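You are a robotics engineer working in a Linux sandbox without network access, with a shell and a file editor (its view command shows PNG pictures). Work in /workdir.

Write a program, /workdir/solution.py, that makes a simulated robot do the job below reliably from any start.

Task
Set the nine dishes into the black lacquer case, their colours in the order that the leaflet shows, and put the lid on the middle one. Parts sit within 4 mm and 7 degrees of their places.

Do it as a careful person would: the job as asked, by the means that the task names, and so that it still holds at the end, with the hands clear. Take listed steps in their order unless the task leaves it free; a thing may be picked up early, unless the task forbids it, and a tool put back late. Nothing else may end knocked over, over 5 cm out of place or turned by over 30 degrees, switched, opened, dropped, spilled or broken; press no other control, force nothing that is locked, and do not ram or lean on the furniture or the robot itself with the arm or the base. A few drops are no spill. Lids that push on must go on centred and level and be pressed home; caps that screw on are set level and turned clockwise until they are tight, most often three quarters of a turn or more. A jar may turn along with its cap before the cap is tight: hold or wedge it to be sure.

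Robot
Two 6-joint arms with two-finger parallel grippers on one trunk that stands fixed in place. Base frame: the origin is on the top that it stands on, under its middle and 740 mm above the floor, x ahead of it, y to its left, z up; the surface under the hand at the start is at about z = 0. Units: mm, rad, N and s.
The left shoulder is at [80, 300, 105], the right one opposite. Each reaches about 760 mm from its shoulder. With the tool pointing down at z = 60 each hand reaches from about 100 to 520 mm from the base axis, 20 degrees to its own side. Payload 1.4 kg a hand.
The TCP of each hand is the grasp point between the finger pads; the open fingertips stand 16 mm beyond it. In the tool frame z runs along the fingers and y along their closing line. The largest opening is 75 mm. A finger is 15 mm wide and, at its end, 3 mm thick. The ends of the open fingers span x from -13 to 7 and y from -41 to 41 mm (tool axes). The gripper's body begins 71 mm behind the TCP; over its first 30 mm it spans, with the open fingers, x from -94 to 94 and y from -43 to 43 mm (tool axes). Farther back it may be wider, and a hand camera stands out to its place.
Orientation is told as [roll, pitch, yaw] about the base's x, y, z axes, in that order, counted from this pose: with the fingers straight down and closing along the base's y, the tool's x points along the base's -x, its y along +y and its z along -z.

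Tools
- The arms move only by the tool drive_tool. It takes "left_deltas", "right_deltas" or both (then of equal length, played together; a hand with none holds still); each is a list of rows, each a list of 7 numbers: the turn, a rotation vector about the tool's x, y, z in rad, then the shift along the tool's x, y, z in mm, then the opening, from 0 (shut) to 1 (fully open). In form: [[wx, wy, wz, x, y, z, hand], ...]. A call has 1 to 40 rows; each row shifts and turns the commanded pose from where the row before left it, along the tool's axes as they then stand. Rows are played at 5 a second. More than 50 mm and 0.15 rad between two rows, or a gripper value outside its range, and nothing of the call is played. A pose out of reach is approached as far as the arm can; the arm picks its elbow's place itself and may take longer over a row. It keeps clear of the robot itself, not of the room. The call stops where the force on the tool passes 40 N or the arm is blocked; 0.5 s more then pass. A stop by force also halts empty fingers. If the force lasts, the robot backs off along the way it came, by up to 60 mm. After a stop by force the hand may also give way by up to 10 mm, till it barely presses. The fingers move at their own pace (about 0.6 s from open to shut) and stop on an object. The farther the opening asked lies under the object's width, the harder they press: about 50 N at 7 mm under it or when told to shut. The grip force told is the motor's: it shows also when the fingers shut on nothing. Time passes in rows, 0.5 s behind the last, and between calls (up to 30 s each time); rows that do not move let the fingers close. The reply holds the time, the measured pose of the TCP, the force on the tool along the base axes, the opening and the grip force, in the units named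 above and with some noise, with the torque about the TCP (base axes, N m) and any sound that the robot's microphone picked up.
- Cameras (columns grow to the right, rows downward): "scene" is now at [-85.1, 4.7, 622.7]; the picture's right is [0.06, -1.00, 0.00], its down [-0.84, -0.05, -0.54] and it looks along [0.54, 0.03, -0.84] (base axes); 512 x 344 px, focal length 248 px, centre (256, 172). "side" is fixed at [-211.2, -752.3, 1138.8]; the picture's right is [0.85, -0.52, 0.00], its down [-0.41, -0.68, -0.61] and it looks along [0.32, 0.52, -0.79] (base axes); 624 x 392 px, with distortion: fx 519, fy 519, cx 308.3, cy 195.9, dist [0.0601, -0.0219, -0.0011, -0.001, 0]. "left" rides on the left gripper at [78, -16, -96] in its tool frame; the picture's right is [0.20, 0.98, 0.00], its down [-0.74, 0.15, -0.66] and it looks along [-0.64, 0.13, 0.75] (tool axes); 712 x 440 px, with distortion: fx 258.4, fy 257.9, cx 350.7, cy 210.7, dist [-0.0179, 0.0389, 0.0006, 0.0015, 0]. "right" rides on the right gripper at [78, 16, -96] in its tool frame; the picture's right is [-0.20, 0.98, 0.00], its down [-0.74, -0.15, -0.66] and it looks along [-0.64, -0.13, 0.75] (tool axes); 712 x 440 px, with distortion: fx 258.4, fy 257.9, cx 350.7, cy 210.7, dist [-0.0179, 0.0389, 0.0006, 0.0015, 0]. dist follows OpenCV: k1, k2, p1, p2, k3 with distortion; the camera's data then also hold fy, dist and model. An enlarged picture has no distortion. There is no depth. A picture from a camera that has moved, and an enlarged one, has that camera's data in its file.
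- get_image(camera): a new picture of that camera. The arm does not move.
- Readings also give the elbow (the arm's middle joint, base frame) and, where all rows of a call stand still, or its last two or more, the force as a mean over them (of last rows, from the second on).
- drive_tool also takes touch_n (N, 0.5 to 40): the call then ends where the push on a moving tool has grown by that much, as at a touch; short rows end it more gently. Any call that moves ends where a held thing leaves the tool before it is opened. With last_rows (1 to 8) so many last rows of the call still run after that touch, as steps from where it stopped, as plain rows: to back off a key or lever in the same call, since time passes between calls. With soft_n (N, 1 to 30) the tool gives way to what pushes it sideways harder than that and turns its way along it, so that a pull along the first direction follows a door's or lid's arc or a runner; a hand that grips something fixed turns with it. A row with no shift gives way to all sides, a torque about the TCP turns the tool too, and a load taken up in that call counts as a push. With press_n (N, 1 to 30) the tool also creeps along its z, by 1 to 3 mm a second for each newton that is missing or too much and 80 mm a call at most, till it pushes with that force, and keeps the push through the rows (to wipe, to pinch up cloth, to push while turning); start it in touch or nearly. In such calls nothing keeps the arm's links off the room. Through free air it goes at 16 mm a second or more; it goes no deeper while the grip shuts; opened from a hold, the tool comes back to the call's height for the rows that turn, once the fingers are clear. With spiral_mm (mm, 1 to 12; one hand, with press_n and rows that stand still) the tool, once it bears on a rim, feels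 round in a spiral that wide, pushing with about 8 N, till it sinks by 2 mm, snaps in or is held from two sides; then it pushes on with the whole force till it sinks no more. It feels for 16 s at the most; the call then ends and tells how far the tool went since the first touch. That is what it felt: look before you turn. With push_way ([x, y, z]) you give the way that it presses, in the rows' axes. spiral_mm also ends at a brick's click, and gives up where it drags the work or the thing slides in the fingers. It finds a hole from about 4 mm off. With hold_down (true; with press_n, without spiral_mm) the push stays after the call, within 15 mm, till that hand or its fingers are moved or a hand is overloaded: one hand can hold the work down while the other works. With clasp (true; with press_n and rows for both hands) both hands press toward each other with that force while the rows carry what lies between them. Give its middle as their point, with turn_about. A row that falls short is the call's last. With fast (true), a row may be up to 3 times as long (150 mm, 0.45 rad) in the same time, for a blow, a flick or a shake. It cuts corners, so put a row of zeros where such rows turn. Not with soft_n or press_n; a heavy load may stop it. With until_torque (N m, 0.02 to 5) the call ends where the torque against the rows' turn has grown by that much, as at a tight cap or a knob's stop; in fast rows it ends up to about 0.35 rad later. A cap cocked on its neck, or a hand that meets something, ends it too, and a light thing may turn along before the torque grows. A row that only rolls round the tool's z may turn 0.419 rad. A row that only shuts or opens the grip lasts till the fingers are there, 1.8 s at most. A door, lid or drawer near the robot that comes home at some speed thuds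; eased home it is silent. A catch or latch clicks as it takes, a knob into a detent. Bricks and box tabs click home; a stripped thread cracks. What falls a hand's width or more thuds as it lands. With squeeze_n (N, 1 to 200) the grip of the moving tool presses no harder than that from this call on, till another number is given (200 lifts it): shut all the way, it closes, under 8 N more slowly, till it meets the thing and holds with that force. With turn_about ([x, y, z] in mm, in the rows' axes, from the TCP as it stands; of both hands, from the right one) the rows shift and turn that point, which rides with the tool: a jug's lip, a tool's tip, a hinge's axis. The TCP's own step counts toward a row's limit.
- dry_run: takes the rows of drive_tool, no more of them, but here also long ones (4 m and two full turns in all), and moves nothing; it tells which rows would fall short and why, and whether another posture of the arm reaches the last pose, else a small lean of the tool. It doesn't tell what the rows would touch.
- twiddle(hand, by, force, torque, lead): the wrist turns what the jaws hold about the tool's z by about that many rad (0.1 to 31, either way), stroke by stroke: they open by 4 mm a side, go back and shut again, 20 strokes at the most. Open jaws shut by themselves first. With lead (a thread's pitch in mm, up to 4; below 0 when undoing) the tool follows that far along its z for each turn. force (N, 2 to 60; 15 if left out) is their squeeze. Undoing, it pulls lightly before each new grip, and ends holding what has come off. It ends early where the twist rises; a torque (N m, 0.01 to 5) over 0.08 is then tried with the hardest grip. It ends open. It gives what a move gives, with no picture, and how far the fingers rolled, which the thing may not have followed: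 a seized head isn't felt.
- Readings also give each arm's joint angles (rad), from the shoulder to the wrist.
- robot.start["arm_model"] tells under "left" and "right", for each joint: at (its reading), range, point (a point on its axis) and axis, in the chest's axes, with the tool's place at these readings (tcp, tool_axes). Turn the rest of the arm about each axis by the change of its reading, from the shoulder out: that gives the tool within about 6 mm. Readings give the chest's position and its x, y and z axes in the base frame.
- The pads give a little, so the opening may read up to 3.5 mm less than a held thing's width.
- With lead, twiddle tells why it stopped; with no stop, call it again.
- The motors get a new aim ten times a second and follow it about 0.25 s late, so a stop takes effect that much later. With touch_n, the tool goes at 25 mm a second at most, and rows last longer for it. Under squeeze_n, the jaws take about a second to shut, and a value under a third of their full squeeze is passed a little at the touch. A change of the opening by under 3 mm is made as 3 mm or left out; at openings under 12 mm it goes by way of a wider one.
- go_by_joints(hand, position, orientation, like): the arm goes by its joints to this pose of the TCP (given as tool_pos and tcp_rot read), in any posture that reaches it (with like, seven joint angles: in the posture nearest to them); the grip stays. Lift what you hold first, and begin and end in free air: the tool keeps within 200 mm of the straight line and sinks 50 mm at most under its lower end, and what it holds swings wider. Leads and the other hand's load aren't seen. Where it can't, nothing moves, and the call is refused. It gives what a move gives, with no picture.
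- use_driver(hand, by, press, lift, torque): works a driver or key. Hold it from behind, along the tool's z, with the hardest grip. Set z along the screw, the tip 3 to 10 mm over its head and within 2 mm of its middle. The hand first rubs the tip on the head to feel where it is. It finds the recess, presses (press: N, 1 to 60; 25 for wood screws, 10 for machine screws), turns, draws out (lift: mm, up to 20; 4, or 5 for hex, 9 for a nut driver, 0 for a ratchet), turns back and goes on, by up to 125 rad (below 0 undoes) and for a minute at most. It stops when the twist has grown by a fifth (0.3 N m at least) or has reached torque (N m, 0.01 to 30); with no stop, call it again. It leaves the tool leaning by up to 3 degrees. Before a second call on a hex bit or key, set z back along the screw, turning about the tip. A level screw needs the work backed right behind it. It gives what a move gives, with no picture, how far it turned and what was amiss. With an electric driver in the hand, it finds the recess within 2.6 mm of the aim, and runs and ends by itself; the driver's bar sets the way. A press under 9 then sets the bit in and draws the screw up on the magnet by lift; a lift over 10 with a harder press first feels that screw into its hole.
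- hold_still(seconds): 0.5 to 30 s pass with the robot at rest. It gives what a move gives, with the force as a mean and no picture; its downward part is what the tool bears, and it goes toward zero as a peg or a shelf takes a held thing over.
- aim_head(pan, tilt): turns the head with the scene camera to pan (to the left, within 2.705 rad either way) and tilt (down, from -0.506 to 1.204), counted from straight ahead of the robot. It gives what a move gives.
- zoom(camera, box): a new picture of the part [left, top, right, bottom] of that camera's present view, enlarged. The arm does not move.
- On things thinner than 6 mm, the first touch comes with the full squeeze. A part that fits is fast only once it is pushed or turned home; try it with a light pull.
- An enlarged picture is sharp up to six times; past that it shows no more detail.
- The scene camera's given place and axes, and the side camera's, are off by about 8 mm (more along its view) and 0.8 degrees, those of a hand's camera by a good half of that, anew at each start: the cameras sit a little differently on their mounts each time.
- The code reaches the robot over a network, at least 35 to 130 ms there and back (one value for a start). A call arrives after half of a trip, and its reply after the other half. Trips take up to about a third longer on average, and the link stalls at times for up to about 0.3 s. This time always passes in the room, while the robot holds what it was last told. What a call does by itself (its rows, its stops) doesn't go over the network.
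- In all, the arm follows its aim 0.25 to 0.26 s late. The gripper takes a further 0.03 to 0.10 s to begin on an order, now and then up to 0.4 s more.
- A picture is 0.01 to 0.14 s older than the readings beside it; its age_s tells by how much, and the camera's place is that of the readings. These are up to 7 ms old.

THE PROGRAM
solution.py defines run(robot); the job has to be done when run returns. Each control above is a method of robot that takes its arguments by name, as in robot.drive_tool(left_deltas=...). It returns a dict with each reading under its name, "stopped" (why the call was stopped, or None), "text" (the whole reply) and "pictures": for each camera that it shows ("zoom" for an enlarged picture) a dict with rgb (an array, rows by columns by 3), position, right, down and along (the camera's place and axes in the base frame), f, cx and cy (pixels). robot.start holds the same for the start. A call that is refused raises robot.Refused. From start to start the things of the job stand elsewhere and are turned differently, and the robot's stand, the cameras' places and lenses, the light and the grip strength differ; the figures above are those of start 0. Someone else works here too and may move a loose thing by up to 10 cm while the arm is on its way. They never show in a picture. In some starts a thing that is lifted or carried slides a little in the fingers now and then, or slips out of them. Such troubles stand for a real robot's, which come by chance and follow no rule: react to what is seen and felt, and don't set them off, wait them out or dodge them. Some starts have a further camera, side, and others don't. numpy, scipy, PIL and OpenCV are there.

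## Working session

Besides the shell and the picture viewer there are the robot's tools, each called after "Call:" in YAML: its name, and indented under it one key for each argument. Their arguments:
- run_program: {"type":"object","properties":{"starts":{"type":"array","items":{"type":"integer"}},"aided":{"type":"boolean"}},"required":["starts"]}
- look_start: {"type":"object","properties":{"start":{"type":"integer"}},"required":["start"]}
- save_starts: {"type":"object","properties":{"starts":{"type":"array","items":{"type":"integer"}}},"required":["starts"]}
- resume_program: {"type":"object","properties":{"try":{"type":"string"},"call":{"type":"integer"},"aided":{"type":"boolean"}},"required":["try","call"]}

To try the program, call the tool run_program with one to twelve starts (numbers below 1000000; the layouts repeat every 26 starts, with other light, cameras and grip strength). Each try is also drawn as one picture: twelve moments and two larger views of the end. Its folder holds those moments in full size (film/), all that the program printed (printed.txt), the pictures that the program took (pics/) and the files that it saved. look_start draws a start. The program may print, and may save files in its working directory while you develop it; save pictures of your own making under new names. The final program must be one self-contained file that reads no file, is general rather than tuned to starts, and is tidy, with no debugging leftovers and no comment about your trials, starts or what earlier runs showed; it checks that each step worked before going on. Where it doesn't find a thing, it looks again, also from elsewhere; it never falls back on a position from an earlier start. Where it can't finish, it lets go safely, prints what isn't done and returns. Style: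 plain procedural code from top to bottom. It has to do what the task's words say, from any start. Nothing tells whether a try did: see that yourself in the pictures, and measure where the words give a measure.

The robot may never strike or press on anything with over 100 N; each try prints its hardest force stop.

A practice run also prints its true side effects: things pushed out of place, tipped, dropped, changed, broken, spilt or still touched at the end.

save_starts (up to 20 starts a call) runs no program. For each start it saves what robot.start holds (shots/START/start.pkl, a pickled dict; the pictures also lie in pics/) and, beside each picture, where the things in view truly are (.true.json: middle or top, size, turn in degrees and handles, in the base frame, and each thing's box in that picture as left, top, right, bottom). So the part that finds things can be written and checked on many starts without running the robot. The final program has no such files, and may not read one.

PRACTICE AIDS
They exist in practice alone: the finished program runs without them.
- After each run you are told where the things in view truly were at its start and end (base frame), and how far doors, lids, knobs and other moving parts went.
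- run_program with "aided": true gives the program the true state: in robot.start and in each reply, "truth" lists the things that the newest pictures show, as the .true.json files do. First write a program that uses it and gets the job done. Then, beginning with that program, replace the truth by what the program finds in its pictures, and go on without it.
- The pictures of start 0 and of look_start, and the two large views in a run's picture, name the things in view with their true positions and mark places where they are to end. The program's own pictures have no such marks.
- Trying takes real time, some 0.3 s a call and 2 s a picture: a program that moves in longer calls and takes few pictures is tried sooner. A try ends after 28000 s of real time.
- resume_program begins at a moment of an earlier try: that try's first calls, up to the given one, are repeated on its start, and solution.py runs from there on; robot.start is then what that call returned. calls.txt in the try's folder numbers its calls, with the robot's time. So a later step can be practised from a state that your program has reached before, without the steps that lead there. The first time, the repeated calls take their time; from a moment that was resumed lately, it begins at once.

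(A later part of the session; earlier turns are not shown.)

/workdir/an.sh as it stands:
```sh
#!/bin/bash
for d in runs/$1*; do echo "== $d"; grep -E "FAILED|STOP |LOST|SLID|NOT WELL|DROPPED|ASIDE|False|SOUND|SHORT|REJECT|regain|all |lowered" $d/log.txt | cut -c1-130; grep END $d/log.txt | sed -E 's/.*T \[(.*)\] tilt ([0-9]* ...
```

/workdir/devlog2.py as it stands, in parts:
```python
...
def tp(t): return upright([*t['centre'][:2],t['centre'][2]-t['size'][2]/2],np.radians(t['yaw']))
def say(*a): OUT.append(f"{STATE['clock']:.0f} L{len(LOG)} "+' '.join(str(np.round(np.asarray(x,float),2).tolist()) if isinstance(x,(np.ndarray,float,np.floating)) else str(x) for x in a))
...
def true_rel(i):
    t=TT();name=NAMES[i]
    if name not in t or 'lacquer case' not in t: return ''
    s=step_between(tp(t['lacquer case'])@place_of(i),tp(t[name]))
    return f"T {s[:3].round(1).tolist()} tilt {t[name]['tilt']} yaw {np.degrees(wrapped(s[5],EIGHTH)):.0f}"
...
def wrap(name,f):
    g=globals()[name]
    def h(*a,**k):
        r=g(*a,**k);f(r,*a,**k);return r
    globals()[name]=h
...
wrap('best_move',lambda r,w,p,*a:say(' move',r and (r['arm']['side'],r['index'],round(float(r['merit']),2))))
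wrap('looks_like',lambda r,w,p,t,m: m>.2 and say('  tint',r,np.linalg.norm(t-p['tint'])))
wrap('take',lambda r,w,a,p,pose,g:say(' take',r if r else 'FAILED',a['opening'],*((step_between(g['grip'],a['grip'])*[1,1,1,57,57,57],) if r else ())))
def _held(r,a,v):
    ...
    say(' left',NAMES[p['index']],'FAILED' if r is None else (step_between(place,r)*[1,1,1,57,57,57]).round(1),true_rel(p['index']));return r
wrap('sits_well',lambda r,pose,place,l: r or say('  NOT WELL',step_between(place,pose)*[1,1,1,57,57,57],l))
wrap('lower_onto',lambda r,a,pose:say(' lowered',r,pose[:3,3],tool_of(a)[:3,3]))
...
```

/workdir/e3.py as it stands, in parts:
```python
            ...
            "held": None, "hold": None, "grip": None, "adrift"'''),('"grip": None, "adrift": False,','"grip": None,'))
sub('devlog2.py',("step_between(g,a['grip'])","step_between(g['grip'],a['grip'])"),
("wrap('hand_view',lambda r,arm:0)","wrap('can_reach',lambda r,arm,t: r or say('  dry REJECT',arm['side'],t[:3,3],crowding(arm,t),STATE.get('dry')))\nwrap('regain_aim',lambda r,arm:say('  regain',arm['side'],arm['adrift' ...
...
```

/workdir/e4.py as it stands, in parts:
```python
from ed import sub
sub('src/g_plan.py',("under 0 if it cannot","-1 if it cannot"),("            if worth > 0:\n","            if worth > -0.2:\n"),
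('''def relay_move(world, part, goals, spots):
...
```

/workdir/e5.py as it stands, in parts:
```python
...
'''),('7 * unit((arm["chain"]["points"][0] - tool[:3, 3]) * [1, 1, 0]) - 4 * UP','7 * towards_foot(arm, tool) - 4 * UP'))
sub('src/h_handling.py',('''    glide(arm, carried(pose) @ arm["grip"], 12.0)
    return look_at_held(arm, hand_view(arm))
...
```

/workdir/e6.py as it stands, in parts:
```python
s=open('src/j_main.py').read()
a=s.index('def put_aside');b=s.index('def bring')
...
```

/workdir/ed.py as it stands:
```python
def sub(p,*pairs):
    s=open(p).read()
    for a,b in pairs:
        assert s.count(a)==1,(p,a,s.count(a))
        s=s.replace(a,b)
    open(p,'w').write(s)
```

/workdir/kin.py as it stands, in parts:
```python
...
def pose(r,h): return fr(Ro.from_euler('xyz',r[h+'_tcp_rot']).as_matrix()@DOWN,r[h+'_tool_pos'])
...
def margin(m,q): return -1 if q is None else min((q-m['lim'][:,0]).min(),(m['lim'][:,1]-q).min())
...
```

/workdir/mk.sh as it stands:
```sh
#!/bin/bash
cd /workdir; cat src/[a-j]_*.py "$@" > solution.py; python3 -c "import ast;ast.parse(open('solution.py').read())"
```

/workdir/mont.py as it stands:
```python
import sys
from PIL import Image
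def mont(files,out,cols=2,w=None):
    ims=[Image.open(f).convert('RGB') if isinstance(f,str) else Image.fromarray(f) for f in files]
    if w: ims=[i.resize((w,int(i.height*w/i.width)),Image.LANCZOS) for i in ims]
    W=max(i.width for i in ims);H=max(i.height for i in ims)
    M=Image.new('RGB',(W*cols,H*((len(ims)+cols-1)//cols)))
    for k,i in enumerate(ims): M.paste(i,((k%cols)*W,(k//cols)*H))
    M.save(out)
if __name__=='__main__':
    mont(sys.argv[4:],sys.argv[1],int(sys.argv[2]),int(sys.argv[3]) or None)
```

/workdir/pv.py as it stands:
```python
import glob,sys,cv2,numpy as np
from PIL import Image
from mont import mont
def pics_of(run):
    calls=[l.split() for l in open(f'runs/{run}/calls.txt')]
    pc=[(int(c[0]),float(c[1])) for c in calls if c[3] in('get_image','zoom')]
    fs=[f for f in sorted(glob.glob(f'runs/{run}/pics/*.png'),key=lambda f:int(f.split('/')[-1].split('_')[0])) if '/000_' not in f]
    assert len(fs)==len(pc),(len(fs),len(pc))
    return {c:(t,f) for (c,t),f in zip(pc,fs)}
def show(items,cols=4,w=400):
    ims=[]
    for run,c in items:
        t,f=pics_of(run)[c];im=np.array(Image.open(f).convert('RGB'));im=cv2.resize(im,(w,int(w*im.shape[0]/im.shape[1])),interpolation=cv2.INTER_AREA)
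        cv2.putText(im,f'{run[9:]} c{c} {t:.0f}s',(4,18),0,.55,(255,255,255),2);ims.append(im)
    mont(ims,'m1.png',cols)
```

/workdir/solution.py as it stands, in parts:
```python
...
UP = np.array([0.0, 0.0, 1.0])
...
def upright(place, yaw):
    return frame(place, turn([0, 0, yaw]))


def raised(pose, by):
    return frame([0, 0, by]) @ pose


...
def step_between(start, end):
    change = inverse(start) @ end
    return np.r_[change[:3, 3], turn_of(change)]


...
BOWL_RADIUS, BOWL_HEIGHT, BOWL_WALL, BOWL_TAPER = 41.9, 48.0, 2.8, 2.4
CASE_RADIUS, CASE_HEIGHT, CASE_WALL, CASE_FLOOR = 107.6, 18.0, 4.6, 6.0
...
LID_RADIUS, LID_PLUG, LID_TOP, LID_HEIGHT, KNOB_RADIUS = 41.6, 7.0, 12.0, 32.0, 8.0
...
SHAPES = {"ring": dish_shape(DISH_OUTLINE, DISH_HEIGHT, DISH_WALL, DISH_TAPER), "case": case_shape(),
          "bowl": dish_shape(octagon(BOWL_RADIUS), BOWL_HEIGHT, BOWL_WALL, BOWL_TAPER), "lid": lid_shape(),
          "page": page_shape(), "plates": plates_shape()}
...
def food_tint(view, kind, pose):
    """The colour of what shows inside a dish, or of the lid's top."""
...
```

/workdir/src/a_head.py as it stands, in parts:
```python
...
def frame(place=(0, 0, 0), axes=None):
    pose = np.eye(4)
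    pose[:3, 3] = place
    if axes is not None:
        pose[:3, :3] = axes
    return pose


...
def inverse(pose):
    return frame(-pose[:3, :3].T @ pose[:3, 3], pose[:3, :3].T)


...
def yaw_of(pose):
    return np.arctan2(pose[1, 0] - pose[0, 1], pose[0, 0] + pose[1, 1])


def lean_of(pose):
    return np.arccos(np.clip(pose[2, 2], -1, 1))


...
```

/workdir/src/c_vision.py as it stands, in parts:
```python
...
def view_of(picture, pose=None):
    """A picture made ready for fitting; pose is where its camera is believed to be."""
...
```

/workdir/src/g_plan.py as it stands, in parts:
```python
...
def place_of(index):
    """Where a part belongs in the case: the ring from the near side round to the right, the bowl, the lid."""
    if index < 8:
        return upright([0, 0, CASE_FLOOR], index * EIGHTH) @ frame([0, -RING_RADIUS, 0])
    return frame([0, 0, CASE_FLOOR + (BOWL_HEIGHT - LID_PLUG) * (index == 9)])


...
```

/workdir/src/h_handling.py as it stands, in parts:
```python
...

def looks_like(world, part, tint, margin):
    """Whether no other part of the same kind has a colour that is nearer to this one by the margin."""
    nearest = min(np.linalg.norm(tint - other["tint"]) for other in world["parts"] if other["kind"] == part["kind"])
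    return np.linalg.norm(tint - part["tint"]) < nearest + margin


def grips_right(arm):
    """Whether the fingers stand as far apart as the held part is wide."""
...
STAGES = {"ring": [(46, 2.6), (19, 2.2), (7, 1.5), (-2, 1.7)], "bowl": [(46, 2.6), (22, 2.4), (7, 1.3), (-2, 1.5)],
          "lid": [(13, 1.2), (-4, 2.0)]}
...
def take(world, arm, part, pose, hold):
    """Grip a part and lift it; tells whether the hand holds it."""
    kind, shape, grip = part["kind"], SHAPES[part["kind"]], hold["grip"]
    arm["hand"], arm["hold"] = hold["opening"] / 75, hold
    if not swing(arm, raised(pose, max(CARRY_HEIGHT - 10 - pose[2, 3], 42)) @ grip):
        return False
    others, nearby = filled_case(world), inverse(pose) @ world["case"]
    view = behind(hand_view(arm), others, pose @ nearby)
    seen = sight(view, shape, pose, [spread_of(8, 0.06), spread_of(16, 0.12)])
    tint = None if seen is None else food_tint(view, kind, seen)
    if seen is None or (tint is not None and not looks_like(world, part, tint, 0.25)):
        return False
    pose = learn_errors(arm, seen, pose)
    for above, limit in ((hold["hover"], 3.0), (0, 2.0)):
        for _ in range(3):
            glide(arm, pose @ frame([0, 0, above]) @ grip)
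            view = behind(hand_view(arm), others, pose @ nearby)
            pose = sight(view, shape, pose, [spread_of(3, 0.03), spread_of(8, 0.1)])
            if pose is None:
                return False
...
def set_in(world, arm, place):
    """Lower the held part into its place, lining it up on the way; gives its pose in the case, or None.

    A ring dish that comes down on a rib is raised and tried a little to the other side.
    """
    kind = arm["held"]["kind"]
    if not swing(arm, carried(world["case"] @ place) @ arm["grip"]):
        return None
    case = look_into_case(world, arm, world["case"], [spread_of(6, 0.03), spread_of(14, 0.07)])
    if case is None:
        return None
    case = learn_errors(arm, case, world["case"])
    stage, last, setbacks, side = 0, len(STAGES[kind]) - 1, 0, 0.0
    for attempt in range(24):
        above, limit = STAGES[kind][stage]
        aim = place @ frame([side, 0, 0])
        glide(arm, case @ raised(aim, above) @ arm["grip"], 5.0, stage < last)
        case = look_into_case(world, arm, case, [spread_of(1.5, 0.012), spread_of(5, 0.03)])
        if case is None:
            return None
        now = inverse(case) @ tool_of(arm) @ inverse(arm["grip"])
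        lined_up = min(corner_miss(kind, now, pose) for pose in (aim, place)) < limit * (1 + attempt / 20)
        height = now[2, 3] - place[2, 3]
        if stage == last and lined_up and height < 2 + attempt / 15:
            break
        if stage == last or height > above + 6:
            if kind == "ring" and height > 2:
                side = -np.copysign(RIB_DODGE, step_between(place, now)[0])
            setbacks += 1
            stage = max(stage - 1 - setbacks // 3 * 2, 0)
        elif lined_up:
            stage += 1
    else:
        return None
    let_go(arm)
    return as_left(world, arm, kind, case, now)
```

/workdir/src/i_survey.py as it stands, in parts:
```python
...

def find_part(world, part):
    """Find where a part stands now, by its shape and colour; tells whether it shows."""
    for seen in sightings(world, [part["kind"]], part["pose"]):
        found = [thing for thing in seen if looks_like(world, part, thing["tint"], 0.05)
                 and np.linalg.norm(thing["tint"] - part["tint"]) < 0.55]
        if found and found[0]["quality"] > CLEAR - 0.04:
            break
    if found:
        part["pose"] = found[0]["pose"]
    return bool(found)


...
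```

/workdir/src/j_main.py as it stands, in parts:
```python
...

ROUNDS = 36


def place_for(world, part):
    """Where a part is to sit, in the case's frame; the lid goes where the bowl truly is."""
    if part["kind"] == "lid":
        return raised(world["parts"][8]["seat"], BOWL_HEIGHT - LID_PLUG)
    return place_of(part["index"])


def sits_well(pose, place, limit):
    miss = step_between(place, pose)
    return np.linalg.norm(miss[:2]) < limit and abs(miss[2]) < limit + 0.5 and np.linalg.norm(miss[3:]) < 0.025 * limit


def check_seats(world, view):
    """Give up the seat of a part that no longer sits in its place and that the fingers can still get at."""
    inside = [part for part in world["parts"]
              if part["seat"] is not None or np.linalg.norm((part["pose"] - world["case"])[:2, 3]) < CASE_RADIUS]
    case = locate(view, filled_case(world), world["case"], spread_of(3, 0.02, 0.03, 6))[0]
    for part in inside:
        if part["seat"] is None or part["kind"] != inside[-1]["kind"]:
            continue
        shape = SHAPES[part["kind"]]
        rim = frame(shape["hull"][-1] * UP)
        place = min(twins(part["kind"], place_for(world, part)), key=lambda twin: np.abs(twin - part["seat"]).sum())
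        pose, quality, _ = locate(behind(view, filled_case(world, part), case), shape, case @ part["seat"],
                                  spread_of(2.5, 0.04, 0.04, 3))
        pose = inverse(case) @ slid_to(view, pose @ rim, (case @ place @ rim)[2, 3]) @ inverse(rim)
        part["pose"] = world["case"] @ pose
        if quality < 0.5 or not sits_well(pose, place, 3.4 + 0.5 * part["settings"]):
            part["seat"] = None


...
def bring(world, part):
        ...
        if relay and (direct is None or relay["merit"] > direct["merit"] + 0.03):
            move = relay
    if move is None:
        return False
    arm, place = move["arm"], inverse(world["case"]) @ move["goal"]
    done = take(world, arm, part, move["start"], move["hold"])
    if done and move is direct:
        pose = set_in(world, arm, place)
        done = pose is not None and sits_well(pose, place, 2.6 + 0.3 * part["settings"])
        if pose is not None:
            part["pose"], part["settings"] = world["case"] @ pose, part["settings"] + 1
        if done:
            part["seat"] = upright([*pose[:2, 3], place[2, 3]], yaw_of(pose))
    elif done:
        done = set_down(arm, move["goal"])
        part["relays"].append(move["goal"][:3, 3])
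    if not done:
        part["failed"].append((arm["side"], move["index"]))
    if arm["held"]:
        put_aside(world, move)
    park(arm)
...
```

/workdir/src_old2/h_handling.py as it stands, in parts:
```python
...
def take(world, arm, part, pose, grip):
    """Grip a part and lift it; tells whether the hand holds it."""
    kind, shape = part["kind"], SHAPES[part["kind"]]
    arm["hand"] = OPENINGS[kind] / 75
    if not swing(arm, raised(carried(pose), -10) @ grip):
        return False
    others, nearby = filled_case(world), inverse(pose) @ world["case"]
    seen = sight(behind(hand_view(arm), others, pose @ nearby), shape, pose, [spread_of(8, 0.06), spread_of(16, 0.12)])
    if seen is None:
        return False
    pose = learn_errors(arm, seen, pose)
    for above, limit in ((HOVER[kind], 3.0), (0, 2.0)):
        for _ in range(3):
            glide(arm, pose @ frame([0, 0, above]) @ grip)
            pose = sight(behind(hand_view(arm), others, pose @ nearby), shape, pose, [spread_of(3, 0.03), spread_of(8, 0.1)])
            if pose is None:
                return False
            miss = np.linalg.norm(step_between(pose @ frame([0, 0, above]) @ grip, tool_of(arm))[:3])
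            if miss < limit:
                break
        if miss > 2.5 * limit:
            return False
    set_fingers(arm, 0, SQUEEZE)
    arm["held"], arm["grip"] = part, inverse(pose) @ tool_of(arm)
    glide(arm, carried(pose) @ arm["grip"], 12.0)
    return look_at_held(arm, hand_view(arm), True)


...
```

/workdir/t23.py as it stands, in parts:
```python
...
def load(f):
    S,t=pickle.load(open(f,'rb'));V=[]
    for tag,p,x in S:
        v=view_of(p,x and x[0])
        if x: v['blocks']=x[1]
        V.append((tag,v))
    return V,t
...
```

View /workdir/m1.png

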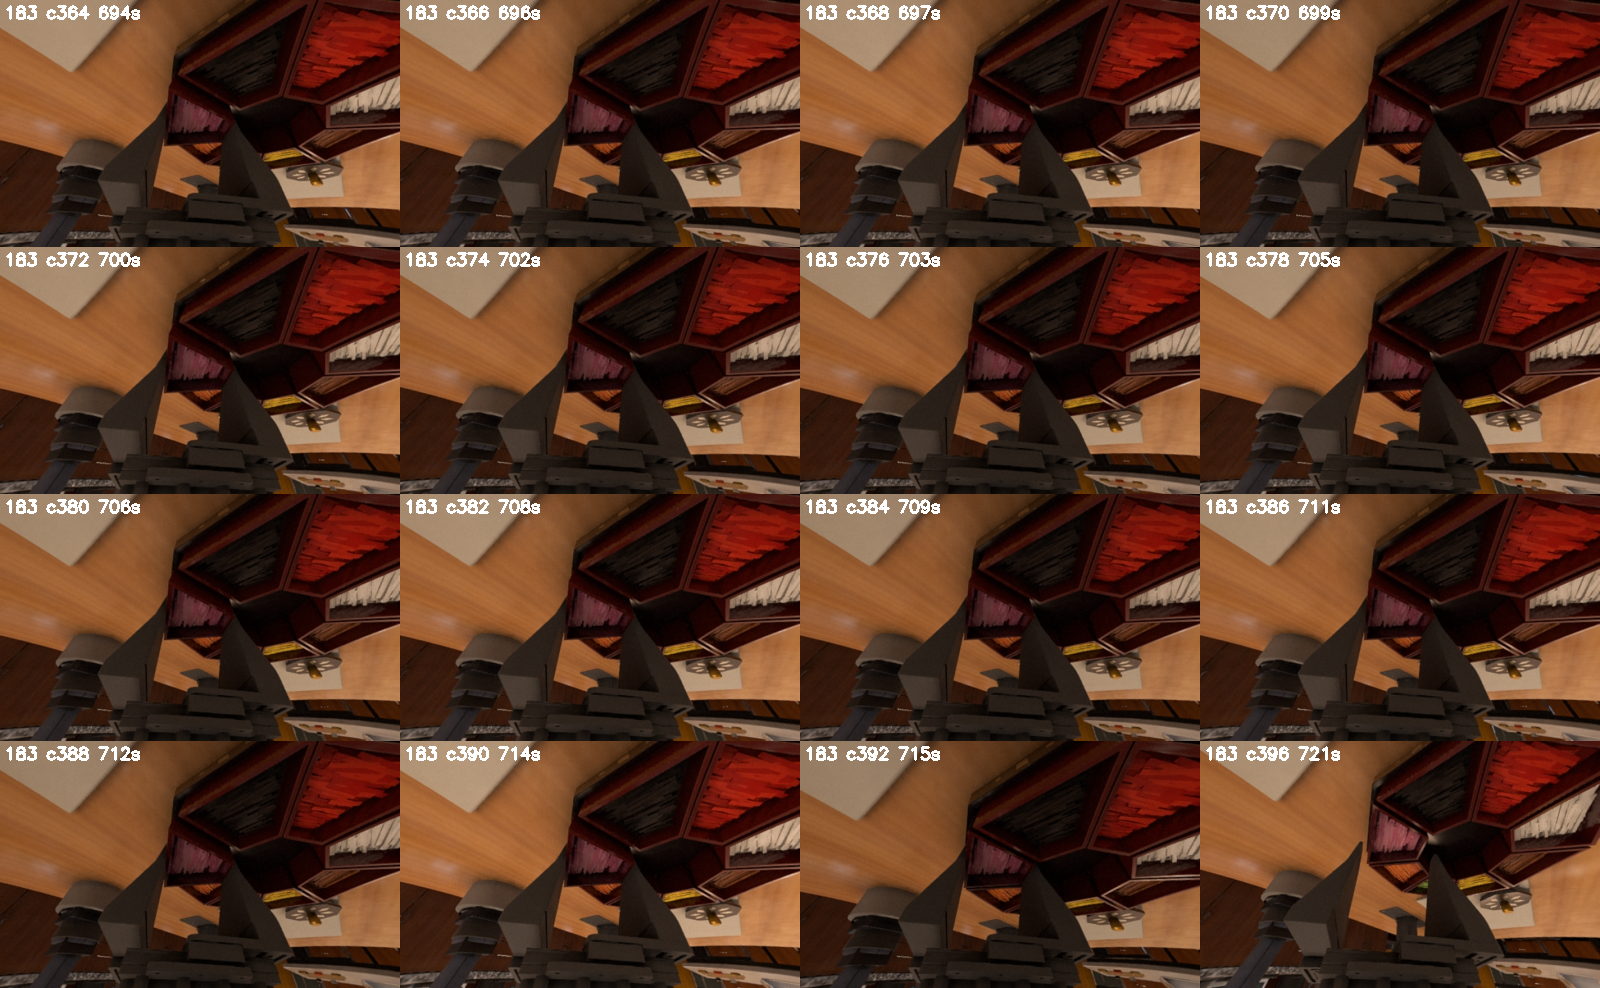

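```bash
cd /workdir && python3 - <<'E'
from pv import *
import json,final_v1 as S
P=pics_of('020_start183')
mount=S.frame([78,-16,-96],S.Rotation.from_matrix(np.c_[[.2,.98,0],[-.74,.15,-.66],[-.64,.13,.75]]).as_matrix())
for c in [c for c in P if 340<=c<=396]:
    t,f=P[c];d=json.load(open(f[:-4]+'.json'));d['rgb']=np.zeros((8,8,3))+100
    tool=S.view_of(d)['pose']@S.inverse(mount)
    print(c,t,f.split('_')[-1],tool[:3,3].round(1),np.degrees([S.yaw_of(tool[:3,:3]@S.DOWN),np.pi-S.lean_of(tool)]).round(1))
E
```

```text
340 656.9 left.png [354.  398.9  96.3] [69.5  7. ]
342 659.0 left.png [354.5 399.7  70.3] [68.8  6.5]
344 660.2 left.png [354.  399.6  69.5] [69.2  6.6]
346 662.3 left.png [353.2 399.5  41. ] [69.5  6.8]
348 663.4 left.png [353.1 399.3  38.8] [69.2  7.3]
351 668.5 left.png [353.9 399.7 103.3] [69.3  7.3]
354 683.7 left.png [256.2  28.5 106. ] [-135.8    9.6]
356 686.4 left.png [256.4  32.6  81.3] [-135.5   10.4]
358 687.9 left.png [260.3  28.3  87.2] [-135.2   10.8]
360 690.9 left.png [256.5  31.3  59.6] [-135.7   10.4]
362 692.3 left.png [255.8  28.5  59. ] [-136.    10.4]
364 694.2 left.png [255.7  29.1  50.4] [-136.    10.4]
366 695.7 left.png [255.   29.3  50.4] [-135.6   10.3]
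368 697.2 left.png [254.9  29.   50.2] [-135.6   10.5]
370 698.7 left.png [254.8  28.9  50.1] [-135.7   10.5]
372 700.1 left.png [254.7  28.9  50.3] [-135.8   10.5]
374 701.9 left.png [254.9  28.2  50.3] [-136.    10.5]
376 703.3 left.png [255.2  28.6  49.9] [-135.9   10.5]
378 704.9 left.png [254.8  28.5  50.2] [-135.9   10.5]
380 706.3 left.png [256.2  29.4  49.8] [-135.7   10.5]
382 707.8 left.png [256.4  29.5  49.7] [-135.6   10.5]
384 709.3 left.png [256.5  29.4  49.6] [-135.6   10.5]
386 710.7 left.png [256.6  29.4  49.5] [-135.6   10.6]
388 712.2 left.png [256.6  29.4  49.5] [-135.6   10.6]
390 713.7 left.png [256.5  29.2  49.1] [-135.6   10.8]
392 715.4 left.png [257.2  27.8  37.7] [-135.8   11.1]
396 721.0 left.png [257.8  26.1  70.5] [-135.8   11.1]
```

```bash
cd /workdir && python3 - <<'E'
import glob,re,pickle,numpy as np
n=0;runs=sorted(glob.glob('runs/01[89]*/log.txt')+glob.glob('runs/021*/log.txt'));Z=[];rep=[]
for f in runs:
    ats=[]
    for l in open(f):
        if ' move (' in l: ats=[]
        m=re.search(r"  at \[(.*?)\]",l)
        if m: ats.append(eval(m.group(1))[:3])
        m=re.search(r" left (.*?) (FAILED|\[.*?\]) T",l)
        if m and 'lid' not in m.group(1):
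            n+=1;z=np.array([a[2] for a in ats]);Z+=list(z)
            if ((z>10.3)&(z<13.5)).any(): print(f[5:17],m.group(1)[:8],' '.join(f'({a[0]},{a[1]},{a[2]:.0f})' for a in ats))
print(n,np.histogram(Z,np.arange(-2,30,1.))[0])
L=np.array([m['lead'] for f in runs for m in pickle.load(open(f[:-3]+'pkl','rb'))['moves']])
for p in (0,1,50,99,100): print(p,np.percentile(L,p,axis=0).round(3).tolist())
E
```

```text
018_start124 egg whit (-2.9,0.5,69) (-0.2,0.6,45) (1.5,1.5,18) (0.9,1.9,13) (0.6,0.2,16) (-0.5,0.9,7) (-0.3,-0.2,0)
018_start131 wheat wr (2.7,3.9,62) (1.4,5.3,44) (1.8,1.8,43) (0.7,0.8,23) (1.0,1.3,5) (-0.5,3.0,4) (1.5,3.5,5) (-6.0,-2.5,12) (0.6,-1.3,7) (-0.3,-1.7,1)
019_start132 mushroom (4.0,0.1,65) (5.1,-1.0,42) (-0.1,0.3,51) (-0.2,2.2,12) (0.7,-3.4,19) (1.7,-0.3,19) (0.6,-0.5,6) (0.9,0.5,2)
019_start135 pepper d (-0.9,2.0,69) (-0.9,2.8,44) (0.4,0.9,45) (1.3,-1.6,19) (-0.5,-3.0,12) (-0.8,-2.6,12) (-0.8,-2.6,12) (-0.7,-2.7,12) (-0.8,-2.6,12) (-0.8,-2.5,12) (2.5,2.3,3) (0.1,4.4,3) (3.0,1.4,3) (-0.6,-0.1,3) (-1.1,-0.2,1)
019_start144 wheat wr (-5.8,2.5,56) (-3.7,3.2,43) (-1.0,0.2,46) (-0.9,0.7,20) (-2.2,-0.1,5) (-1.3,1.0,4) (-0.4,1.5,6) (-2.5,2.0,6) (-2.8,1.1,2) (3.3,-0.2,10) (-0.5,1.3,6) (-1.6,0.4,0)
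173 [  0  34 107  25  28  51  48  79  78  68  36   4   4   7   1   3  10  19
  23  40  43  29  34  14  10   6   0   2   0   1   0]
0 [[-0.022, -0.036, -0.036, -0.027, -0.022, -0.018], [-0.01, -0.005, -0.016, -0.01, -0.003, -0.004]]
1 [[-0.015, -0.031, -0.032, -0.023, -0.017, -0.014], [-0.005, -0.002, -0.008, -0.006, 0.001, -0.001]]
50 [[-0.004, -0.016, -0.012, -0.011, -0.009, -0.006], [0.005, 0.009, 0.007, 0.009, 0.008, 0.006]]
99 [[0.002, -0.007, 0.003, 0.003, -0.002, 0.0], [0.011, 0.02, 0.023, 0.022, 0.015, 0.012]]
100 [[0.003, -0.004, 0.01, 0.009, -0.001, 0.005], [0.012, 0.021, 0.029, 0.027, 0.018, 0.014]]
```

```bash
cd /workdir && rm -rf src_old5 && cp -r src src_old5 && python3 - <<'E'
from ed import sub
sub('src/h_handling.py',('''def looks_like(world, part, tint, margin):
    """Whether no other part of the same kind has a colour that is nearer to this one by the margin."""
    nearest = min(np.linalg.norm(tint - other["tint"]) for other in world["parts"] if other["kind"] == part["kind"])
    return np.linalg.norm(tint - part["tint"]) < nearest + margin


''',''),('''    tint = None if seen is None else food_tint(view, kind, seen)
    if seen is None or (tint is not None and not looks_like(world, part, tint, 0.25)):
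''','''    if seen is None:
'''),('''    kind, shape, grip = part["kind"], SHAPES[part["kind"]], hold["grip"]
''','''    shape, grip = SHAPES[part["kind"]], hold["grip"]
'''),('''    A ring dish that comes down on a rib is raised and tried a little to the other side.
''','''    A part that hangs on something is raised again; a ring dish is then tried a little to the other side.
'''),('''    stage, last, setbacks, side = 0, len(STAGES[kind]) - 1, 0, 0.0
''','''    stage, last, begun, setbacks, side = 0, len(STAGES[kind]) - 1, 0, 0, 0.0
'''),('''        if stage == last or height > above + 6:
''','''        if stage == last or height > 1.12 * above + 3.5 or (stage > 0 and not lined_up and attempt - begun > 3):
'''),('''            stage = max(stage - 1 - setbacks // 3 * 2, 0)
        elif lined_up:
            stage += 1
''','''            stage, begun = max(stage - 1 - setbacks // 3 * 2, 0), attempt
        elif lined_up:
            stage, begun = stage + 1, attempt
'''))
sub('src/i_survey.py',('''def find_part(world, part):
''','''def looks_like(world, part, tint):
    """Whether a colour is near a part's own, and not clearly nearer to that of another part of its kind."""
    nearest = min(np.linalg.norm(tint - other["tint"]) for other in world["parts"] if other["kind"] == part["kind"])
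    return np.linalg.norm(tint - part["tint"]) < min(nearest + 0.05, 0.55)


def find_part(world, part):
'''),('''        found = [thing for thing in seen if looks_like(world, part, thing["tint"], 0.05)
                 and np.linalg.norm(thing["tint"] - part["tint"]) < 0.55]
''','''        found = [thing for thing in seen if looks_like(world, part, thing["tint"])]
'''))
sub('src/g_plan.py',('''    """Where a part belongs in the case: the ring from the near side round to the right, the bowl, the lid."""
''','''    """Where a dish belongs in the case: the ring from the near side round to the right, then the bowl."""
'''),('''    return frame([0, 0, CASE_FLOOR + (BOWL_HEIGHT - LID_PLUG) * (index == 9)])
''','''    return frame([0, 0, CASE_FLOOR])
'''))
sub('src/j_main.py',('''ROUNDS = 36
''','''ROUNDS = 36
ACCEPTED_MISS = {"ring": 2.6, "bowl": 2.0, "lid": 2.6}
'''),('''    """Where a part is to sit, in the case's frame; the lid goes where the bowl truly is."""
    if part["kind"] == "lid":
        return raised(world["parts"][8]["seat"], BOWL_HEIGHT - LID_PLUG)
''','''    """Where a part is to sit, in the case's frame. The lid goes on the bowl and uses its play to be nearer the middle."""
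    if part["kind"] == "lid":
        bowl = world["parts"][8]["seat"]
        return frame([*-bowl[:2, 3] / 3, BOWL_HEIGHT - LID_PLUG]) @ bowl
'''),('''def sits_well(pose, place, limit):
    miss = step_between(place, pose)
    return np.linalg.norm(miss[:2]) < limit and abs(miss[2]) < limit + 0.5 and np.linalg.norm(miss[3:]) < 0.025 * limit
''','''def middle_of(part, pose):
    return pose @ frame(SHAPES[part["kind"]]["hull"][-1] * UP / 2)


def sits_well(part, pose, place, limit):
    miss = step_between(middle_of(part, place), middle_of(part, pose))
    return np.linalg.norm(miss[:2]) < limit and abs(miss[2]) < limit + 0.5 and np.linalg.norm(miss[3:]) < 0.03 * limit
'''),('''not sits_well(pose, place, 3.4 + 0.5''','''not sits_well(part, pose, place, 3.4 + 0.5'''),
('''sits_well(pose, place, 2.6 + 0.3 * part["settings"])''','''sits_well(part, pose, place, ACCEPTED_MISS[kind] + 0.3 * part["settings"])'''),
('''upright([*pose[:2, 3], place[2, 3]], yaw_of(pose))''','''upright([*middle_of(part, pose)[:2, 3], place[2, 3]], yaw_of(pose))'''),
('''The lid goes on the bowl and uses its play to be nearer the middle."""''','''The lid goes on the bowl, within its play towards the middle."""'''))
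sub('devlog2.py',("wrap('looks_like',lambda r,w,p,t,m: m>.2 and say('  tint',r,np.linalg.norm(t-p['tint'])))\n",""),
("lambda r,pose,place,l:","lambda r,p,pose,place,l:"),
("tp(t['lacquer case'])@place_of(i),","tp(t['lacquer case'])@raised(place_of(i),41*(i==9)),"))
E
cat > force.py <<'E'
_sw=sits_well
def sits_well(part,pose,place,limit):
    r=_sw(part,pose,place,limit)
    if part['kind'] in('bowl','lid') and limit==ACCEPTED_MISS[part['kind']]:
        say('  FORCED RETAKE');return False
    return r
E
./mk.sh; awk 'length>120 {print FNR": "length}' solution.py; sed -n '/^def set_in/,/^# ---/p' solution.py; ./mk.sh devlog2.py force.py; tail -12 solution.py
```

```text
def set_in(world, arm, place):
    """Lower the held part into its place, lining it up on the way; gives its pose in the case, or None.

    A part that hangs on something is raised again; a ring dish is then tried a little to the other side.
    """
    kind = arm["held"]["kind"]
    if not swing(arm, carried(world["case"] @ place) @ arm["grip"]):
        return None
    case = look_into_case(world, arm, world["case"], [spread_of(6, 0.03), spread_of(14, 0.07)])
    if case is None:
        return None
    case = learn_errors(arm, case, world["case"])
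    stage, last, begun, setbacks, side = 0, len(STAGES[kind]) - 1, 0, 0, 0.0
    for attempt in range(24):
        above, limit = STAGES[kind][stage]
        aim = place @ frame([side, 0, 0])
        glide(arm, case @ raised(aim, above) @ arm["grip"], 5.0, stage < last)
        case = look_into_case(world, arm, case, [spread_of(1.5, 0.012), spread_of(5, 0.03)])
        if case is None:
            return None
        now = inverse(case) @ tool_of(arm) @ inverse(arm["grip"])
        lined_up = min(corner_miss(kind, now, pose) for pose in (aim, place)) < limit * (1 + attempt / 20)
        height = now[2, 3] - place[2, 3]
        if stage == last and lined_up and height < 2 + attempt / 15:
            break
        if stage == last or height > 1.12 * above + 3.5 or (stage > 0 and not lined_up and attempt - begun > 3):
            if kind == "ring" and height > 2:
                side = -np.copysign(RIB_DODGE, step_between(place, now)[0])
            setbacks += 1
            stage, begun = max(stage - 1 - setbacks // 3 * 2, 0), attempt
        elif lined_up:
            stage, begun = stage + 1, attempt
    else:
        return None
    let_go(arm)
    return as_left(world, arm, kind, case, now)


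# ---------------------------------------------------------------- surveying the table
    robot=Spy(robot)
    try:
        _run(robot);robot.get_image(camera='scene')
        for i in range(10): say('END',NAMES[i],true_rel(i))
    finally:
        open('log.txt','w').write('\n'.join(OUT)+'\n');pickle.dump(dict(log=LOG,notes=NOTES,moves=MOVES),open('log.pkl','wb'))
_sw=sits_well
def sits_well(part,pose,place,limit):
    r=_sw(part,pose,place,limit)
    if part['kind'] in('bowl','lid') and limit==ACCEPTED_MISS[part['kind']]:
        say('  FORCED RETAKE');return False
    return r
```

Call:
run_program:
  starts: [178,190,194,197]
  aided: true

```text
start 178: the program ran to its end; ended at 1127 s after 606 calls; force stops 0; side effects: none; picture: runs/022_start178/film.png
truly, at the start (base frame, mm): lacquer case middle [368.0, 9.0, 9.0], turned -88.0 degrees; carrot dish middle [231.0, -186.0, 26.0], turned -156.0 degrees; cucumber dish middle [268.0, 203.0, 26.0], turned -84.0 degrees; egg yolk dish middle [226.0, 440.0, 26.0], turned -130.0 degrees; beef dish middle [260.0, -309.0, 26.0], turned 107.0 degrees; egg white dish middle [367.0, -345.0, 26.0], turned 100.0 degrees; pepper dish middle [330.0, 320.0, 26.0], turned -5.0 degrees; mushroom dish middle [245.0, -451.0, 26.0], turned 163.0 degrees; radish dish middle [354.0, 465.0, 26.0], turned -66.0 degrees; wheat wrap dish middle [392.0, 212.0, 32.0], turned -112.0 degrees; inlaid lid middle [373.0, -205.0, 24.0], turned -102.0 degrees; dish board middle [320.0, 311.0, 4.0], turned -92.0 degrees; dish board middle [315.0, -295.0, 4.0], turned -90.0 degrees; nine dishes leaflet middle [601.0, 77.0, 133.0], turned -90.0 degrees
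truly, at the end (base frame, mm): lacquer case middle [369.0, 9.0, 9.0], turned -88.0 degrees; carrot dish middle [295.0, 8.0, 24.0], turned -88.0 degrees; cucumber dish middle [318.0, -45.0, 24.0], turned -44.0 degrees; egg yolk dish middle [370.0, -64.0, 24.0], turned 1.0 degrees; beef dish middle [423.0, -42.0, 24.0], turned 47.0 degrees; egg white dish middle [443.0, 12.0, 24.0], turned 92.0 degrees; pepper dish middle [419.0, 63.0, 24.0], turned 137.0 degrees; mushroom dish middle [369.0, 83.0, 24.0], turned -178.0 degrees; radish dish middle [315.0, 60.0, 24.0], turned -133.0 degrees; wheat wrap dish middle [369.0, 8.0, 30.0], turned -133.0 degrees; inlaid lid middle [368.0, 8.0, 63.0], turned -88.0 degrees
Done: the nine dishes are in the case and the lid is on the middle one.

start 190: the program ran to its end; ended at 1016 s after 560 calls; force stops 0; side effects: none; picture: runs/022_start190/film.png
truly, at the start (base frame, mm): lacquer case middle [292.0, 21.0, 9.0], turned -89.0 degrees; carrot dish middle [187.0, -162.0, 26.0], turned 92.0 degrees; cucumber dish middle [218.0, 205.0, 26.0], turned -82.0 degrees; egg yolk dish middle [140.0, 465.0, 23.0], turned 108.0 degrees; beef dish middle [223.0, -298.0, 26.0], turned 91.0 degrees; egg white dish middle [326.0, -340.0, 26.0], turned 105.0 degrees; pepper dish middle [241.0, 325.0, 26.0], turned 168.0 degrees; mushroom dish middle [275.0, -449.0, 26.0], turned 158.0 degrees; radish dish middle [310.0, 492.0, 23.0], turned -55.0 degrees; wheat wrap dish middle [345.0, 223.0, 32.0], turned 177.0 degrees; inlaid lid middle [334.0, -212.0, 24.0], turned -75.0 degrees; dish board middle [270.0, -294.0, 4.0], turned -85.0 degrees; dish board middle [265.0, 315.0, 4.0], turned -90.0 degrees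; nine dishes leaflet middle [552.0, -39.0, 133.0], turned -94.0 degrees
truly, at the end (base frame, mm): lacquer case middle [292.0, 21.0, 9.0], turned -89.0 degrees; carrot dish middle [218.0, 19.0, 24.0], turned -89.0 degrees; cucumber dish middle [240.0, -31.0, 24.0], turned -44.0 degrees; egg yolk dish middle [294.0, -53.0, 24.0], turned 1.0 degrees; beef dish middle [344.0, -30.0, 24.0], turned 46.0 degrees; egg white dish middle [366.0, 23.0, 24.0], turned 91.0 degrees; pepper dish middle [344.0, 74.0, 24.0], turned 136.0 degrees; mushroom dish middle [291.0, 95.0, 24.0], turned -178.0 degrees; radish dish middle [239.0, 73.0, 24.0], turned -134.0 degrees; wheat wrap dish middle [293.0, 23.0, 30.0], turned 136.0 degrees; inlaid lid middle [292.0, 23.0, 63.0], turned -45.0 degrees
Done: the nine dishes are in the case and the lid is on the middle one.

start 194: the program ran to its end; ended at 914 s after 497 calls; force stops 0; side effects: none; picture: runs/022_start194/film.png
truly, at the start (base frame, mm): lacquer case middle [333.0, 42.0, 9.0], turned -92.0 degrees; carrot dish middle [223.0, -171.0, 26.0], turned 104.0 degrees; cucumber dish middle [277.0, 236.0, 26.0], turned -80.0 degrees; egg yolk dish middle [206.0, 449.0, 25.0], turned -28.0 degrees; beef dish middle [276.0, -310.0, 26.0], turned 85.0 degrees; egg white dish middle [373.0, -343.0, 26.0], turned -38.0 degrees; pepper dish middle [273.0, 346.0, 26.0], turned 97.0 degrees; mushroom dish middle [220.0, -439.0, 26.0], turned 84.0 degrees; radish dish middle [315.0, 470.0, 26.0], turned 100.0 degrees; wheat wrap dish middle [378.0, 301.0, 32.0], turned -68.0 degrees; inlaid lid middle [382.0, -222.0, 24.0], turned -103.0 degrees; dish board middle [323.0, -311.0, 4.0], turned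 -91.0 degrees; dish board middle [320.0, 348.0, 4.0], turned -88.0 degrees; nine dishes leaflet middle [600.0, 58.0, 133.0], turned -90.0 degrees
truly, at the end (base frame, mm): lacquer case middle [333.0, 42.0, 9.0], turned -92.0 degrees; carrot dish middle [260.0, 44.0, 24.0], turned -92.0 degrees; cucumber dish middle [280.0, -8.0, 24.0], turned -47.0 degrees; egg yolk dish middle [332.0, -31.0, 24.0], turned -2.0 degrees; beef dish middle [384.0, -12.0, 24.0], turned 43.0 degrees; egg white dish middle [407.0, 41.0, 24.0], turned 89.0 degrees; pepper dish middle [387.0, 93.0, 24.0], turned 134.0 degrees; mushroom dish middle [337.0, 116.0, 24.0], turned 178.0 degrees; radish dish middle [281.0, 95.0, 24.0], turned -137.0 degrees; wheat wrap dish middle [333.0, 42.0, 30.0], turned -92.0 degrees; inlaid lid middle [334.0, 43.0, 63.0], turned -92.0 degrees
Done: the nine dishes are in the case and the lid is on the middle one.

start 197: the program ran to its end; ended at 873 s after 488 calls; force stops 0; side effects: none; picture: runs/022_start197/film.png
truly, at the start (base frame, mm): lacquer case middle [270.0, -42.0, 9.0], turned -94.0 degrees; carrot dish middle [230.0, -232.0, 26.0], turned -100.0 degrees; cucumber dish middle [215.0, 156.0, 26.0], turned -88.0 degrees; egg yolk dish middle [213.0, 375.0, 26.0], turned 161.0 degrees; beef dish middle [223.0, -342.0, 26.0], turned 82.0 degrees; egg white dish middle [349.0, -413.0, 26.0], turned -93.0 degrees; pepper dish middle [226.0, 266.0, 26.0], turned 89.0 degrees; mushroom dish middle [157.0, -478.0, 26.0], turned 117.0 degrees; radish dish middle [376.0, 352.0, 26.0], turned -30.0 degrees; wheat wrap dish middle [337.0, 167.0, 32.0], turned 123.0 degrees; inlaid lid middle [334.0, -259.0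, 24.0], turned -106.0 degrees; dish board middle [273.0, 261.0, 4.0], turned -96.0 degrees; dish board middle [269.0, -345.0, 4.0], turned -94.0 degrees; nine dishes leaflet middle [535.0, -13.0, 133.0], turned -90.0 degrees
truly, at the end (base frame, mm): lacquer case middle [270.0, -42.0, 9.0], turned -94.0 degrees; carrot dish middle [196.0, -37.0, 24.0], turned -94.0 degrees; cucumber dish middle [214.0, -92.0, 24.0], turned -49.0 degrees; egg yolk dish middle [264.0, -115.0, 24.0], turned -4.0 degrees; beef dish middle [318.0, -98.0, 24.0], turned 41.0 degrees; egg white dish middle [344.0, -47.0, 24.0], turned 86.0 degrees; pepper dish middle [326.0, 7.0, 24.0], turned 131.0 degrees; mushroom dish middle [275.0, 31.0, 24.0], turned 176.0 degrees; radish dish middle [223.0, 14.0, 24.0], turned -139.0 degrees; wheat wrap dish middle [270.0, -44.0, 30.0], turned 86.0 degrees; inlaid lid middle [270.0, -43.0, 63.0], turned -49.0 degrees; dish board middle [269.0, -345.0, 4.0], turned -94.0 degrees
Done: the nine dishes are in the case and the lid is on the middle one.
```

```bash
cd /workdir && ./an.sh 022 | cut -c1-230; for r in runs/022*; do echo $r; grep -E "left wheat|left inlaid|FORCED" $r/log.txt | cut -c1-130; done; ./mk.sh; md5sum solution.py; tail -20 solution.py
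```

```text
== runs/022_start178
21 L68 all [0.94, 0.93, 0.93, 0.93, 0.93, 0.93, 0.93, 0.92, 0.95, 0.95]
200 L191  lowered True [290.0, 225.0, 4.0] [290.98, 229.26, 38.05]
313 L275  take FAILED 75.0
357 L305  lowered True [265.0, -300.0, 4.0] [263.84, -295.35, 38.0]
488 L381  lowered True [370.08, -346.95, 4.0] [371.26, -353.5, 38.8]
624 L467  lowered True [331.44, 322.35, 4.0] [329.51, 327.09, 39.17]
(-1.6,0.0,0.0|0|0) (-0.5,-0.3,0.0|0|-1) (-1.5,1.0,0.0|0|-1) (-0.5,-0.3,0.0|0|0) (0.4,-0.1,0.0|0|0) (0.3,0.4,0.0|0|-0) (-2.6,0.0,0.0|0|0) (-0.5,-0.3,0.0|0|0) (1.0,-0.0,0.0|0|0) (1.0,-1.0,0.0|0|0) 
== runs/022_start190
51 L206 all [0.94, 0.93, 0.93, 0.93, 0.93, 0.93, 0.93, 0.9, 0.95, 0.95]
88 L230 STOP drive_tool stopped in row 8 (right hand): the held thing left the tool; the commanded pose is now the measured one
88 L230   glide FAILED
90 L232   held LOST 0.0 0.24 0.29
90 L232  take FAILED 0.0
90 L232  PUT ASIDE
104 L232   regain right False
141 L260  lowered True [185.64, -156.8, 4.0] [187.16, -163.43, 40.66]
507 L622  lowered True [328.37, -342.08, 4.0] [326.94, -335.72, 41.01]
594 L699   dry REJECT left [236.24, 327.48, 40.58] 32.31 left hand would fall short: row 11 (row 11: the arm would meet the robot'
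(0.7,-0.0,0.0|0|0) (-1.3,0.5,0.0|0|0) (0.7,-0.0,0.0|0|0) (-0.6,1.2,0.0|0|-0) (0.7,-0.0,0.0|0|0) (-0.6,-0.2,0.0|0|0) (-0.3,-0.0,0.0|0|1) (-0.6,-0.2,0.0|0|0) (-2.0,1.0,0.0|0|0) (-2.0,0.0,0.0|0|-1) 
== runs/022_start194
21 L68 all [0.93, 0.93, 0.93, 0.93, 0.93, 0.93, 0.93, 0.92, 0.94, 0.95]
346 L299   NOT WELL [-3.15, 0.09, 1.22, 0.22, -0.69, 0.0] 2.6
(0.5,1.0,0.0|0|0) (0.4,1.1,0.0|0|0) (1.5,1.0,0.0|0|0) (0.5,-0.3,0.0|0|0) (1.6,0.0,0.0|0|1) (0.5,-0.3,0.0|0|1) (-1.4,-0.1,0.0|0|0) (1.9,-0.2,0.0|0|0) (0.0,0.0,0.0|0|0) (-1.0,1.0,0.0|0|0) 
== runs/022_start197
40 L137 all [0.93, 0.93, 0.93, 0.93, 0.93, 0.93, 0.93, 0.91, 0.95, 0.95]
215 L255  lowered True [290.0, 475.0, 4.0] [290.57, 467.98, 32.11]
(0.2,-0.2,0.0|0|0) (1.0,-1.1,0.0|0|0) (-0.9,0.8,0.0|0|0) (-0.5,0.2,0.0|0|0) (0.2,-0.2,0.0|0|0) (0.2,-0.4,0.0|0|0) (0.1,0.8,0.0|0|0) (-1.3,0.9,0.0|0|0) (2.0,0.1,0.0|0|0) (1.0,0.1,0.0|0|0) 
runs/022_start178
897 L670  left wheat wrap dish [-1.1, 0.0, -0.5, -0.2, 0.1, -0.6] T [-1.0, -1.0, 0.0] tilt 0 yaw -1
897 L670   FORCED RETAKE
972 L723  left wheat wrap dish [-0.0, 0.7, -0.2, -0.3, -0.3, 0.2] T [1.0, -0.0, 0.0] tilt 0 yaw 0
1036 L761  left inlaid lid [0.9, -0.0, -1.1, -0.2, -0.3, -0.2] T [0.0, 0.0, 0.0] tilt 0 yaw 0
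1036 L761   FORCED RETAKE
1104 L788  left inlaid lid [0.4, 0.2, -0.9, 0.2, -0.2, -0.4] T [1.0, -1.0, 0.0] tilt 0 yaw 0
runs/022_start190
842 L889  left wheat wrap dish [0.9, 0.3, -0.4, -0.1, -0.1, 0.0] T [-1.0, 1.0, 0.0] tilt 0 yaw 0
842 L889   FORCED RETAKE
894 L918  left wheat wrap dish [-0.2, 0.7, 0.1, 0.1, 0.2, -0.2] T [-1.0, 1.0, 0.0] tilt 0 yaw 0
947 L947  left inlaid lid [0.5, -0.4, -1.0, 0.3, 0.8, -0.4] T [-1.0, 1.0, 0.0] tilt 0 yaw 0
947 L947   FORCED RETAKE
1001 L974  left inlaid lid [-0.5, 0.7, -0.9, 0.1, 0.4, -0.1] T [-2.0, 0.0, 0.0] tilt 0 yaw -1
runs/022_start194
728 L587  left wheat wrap dish [-0.9, 0.5, -0.4, 0.1, -0.0, -0.0] T [-1.0, 1.0, 0.0] tilt 0 yaw 0
728 L587   FORCED RETAKE
783 L622  left wheat wrap dish [-0.8, 0.4, -0.3, 0.4, -0.4, -0.4] T [0.0, 0.0, 0.0] tilt 0 yaw 0
838 L655  left inlaid lid [-0.6, 0.6, 0.1, 0.5, 0.2, -0.5] T [0.0, -1.0, 0.0] tilt 0 yaw -1
838 L655   FORCED RETAKE
898 L682  left inlaid lid [0.7, 0.9, -0.7, 0.2, 0.4, 0.3] T [-1.0, 1.0, 0.0] tilt 0 yaw 0
runs/022_start197
702 L701  left wheat wrap dish [-0.1, 1.3, -0.6, -0.2, 0.1, -0.6] T [-0.9, -1.1, 0.0] tilt 0 yaw 0
702 L701   FORCED RETAKE
757 L729  left wheat wrap dish [-0.1, 0.2, -0.6, 0.0, -0.1, -0.2] T [0.0, 0.0, 0.0] tilt 0 yaw 0
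811 L757  left inlaid lid [0.1, -1.2, -1.1, 0.2, 0.4, -0.2] T [1.0, 0.1, 0.0] tilt 0 yaw 0
811 L757   FORCED RETAKE
859 L782  left inlaid lid [-0.0, 0.6, -0.8, -0.2, -0.4, 0.1] T [1.0, 0.1, 0.0] tilt 0 yaw 0
75a5427cd4b39a3087fd299e34bfc705  solution.py
        park(arm)
    except arm["robot"].Refused as refusal:
        print(f"The {arm['side']} hand could not be taken away ({refusal}).")


def run(robot):
    world = {"robot": robot, "arms": [arm_of(robot, side) for side in ("left", "right")], "parts": [],
             "mount": np.eye(4), "case": upright([310, 0, 0], -np.pi / 2)}
    try:
        amiss = get_ready(world) or fill_case(world)
        park_both(world)
    except robot.Refused as refusal:
        amiss = f"the robot refused a call ({refusal})"
        for arm in world["arms"]:
            withdraw(arm)
    if amiss:
        left = [part["name"] for part in world["parts"] if part["seat"] is None] or ["everything"]
        print(f"Not done: {amiss}. Still to be set in: {', '.join(left)}.")
    else:
        print("Done: the nine dishes are in the case and the lid is on the middle one.")
```

```bash
cd /workdir && cp solution.py final_v2.py && grep -n -E "truth|open\(|pickle|import " solution.py
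```

```text
6:import cv2
7:import numpy as np
8:from scipy.ndimage import gaussian_filter1d, maximum_filter
9:from scipy.optimize import linear_sum_assignment
10:from scipy.spatial import ConvexHull
11:from scipy.spatial.transform import Rotation
```

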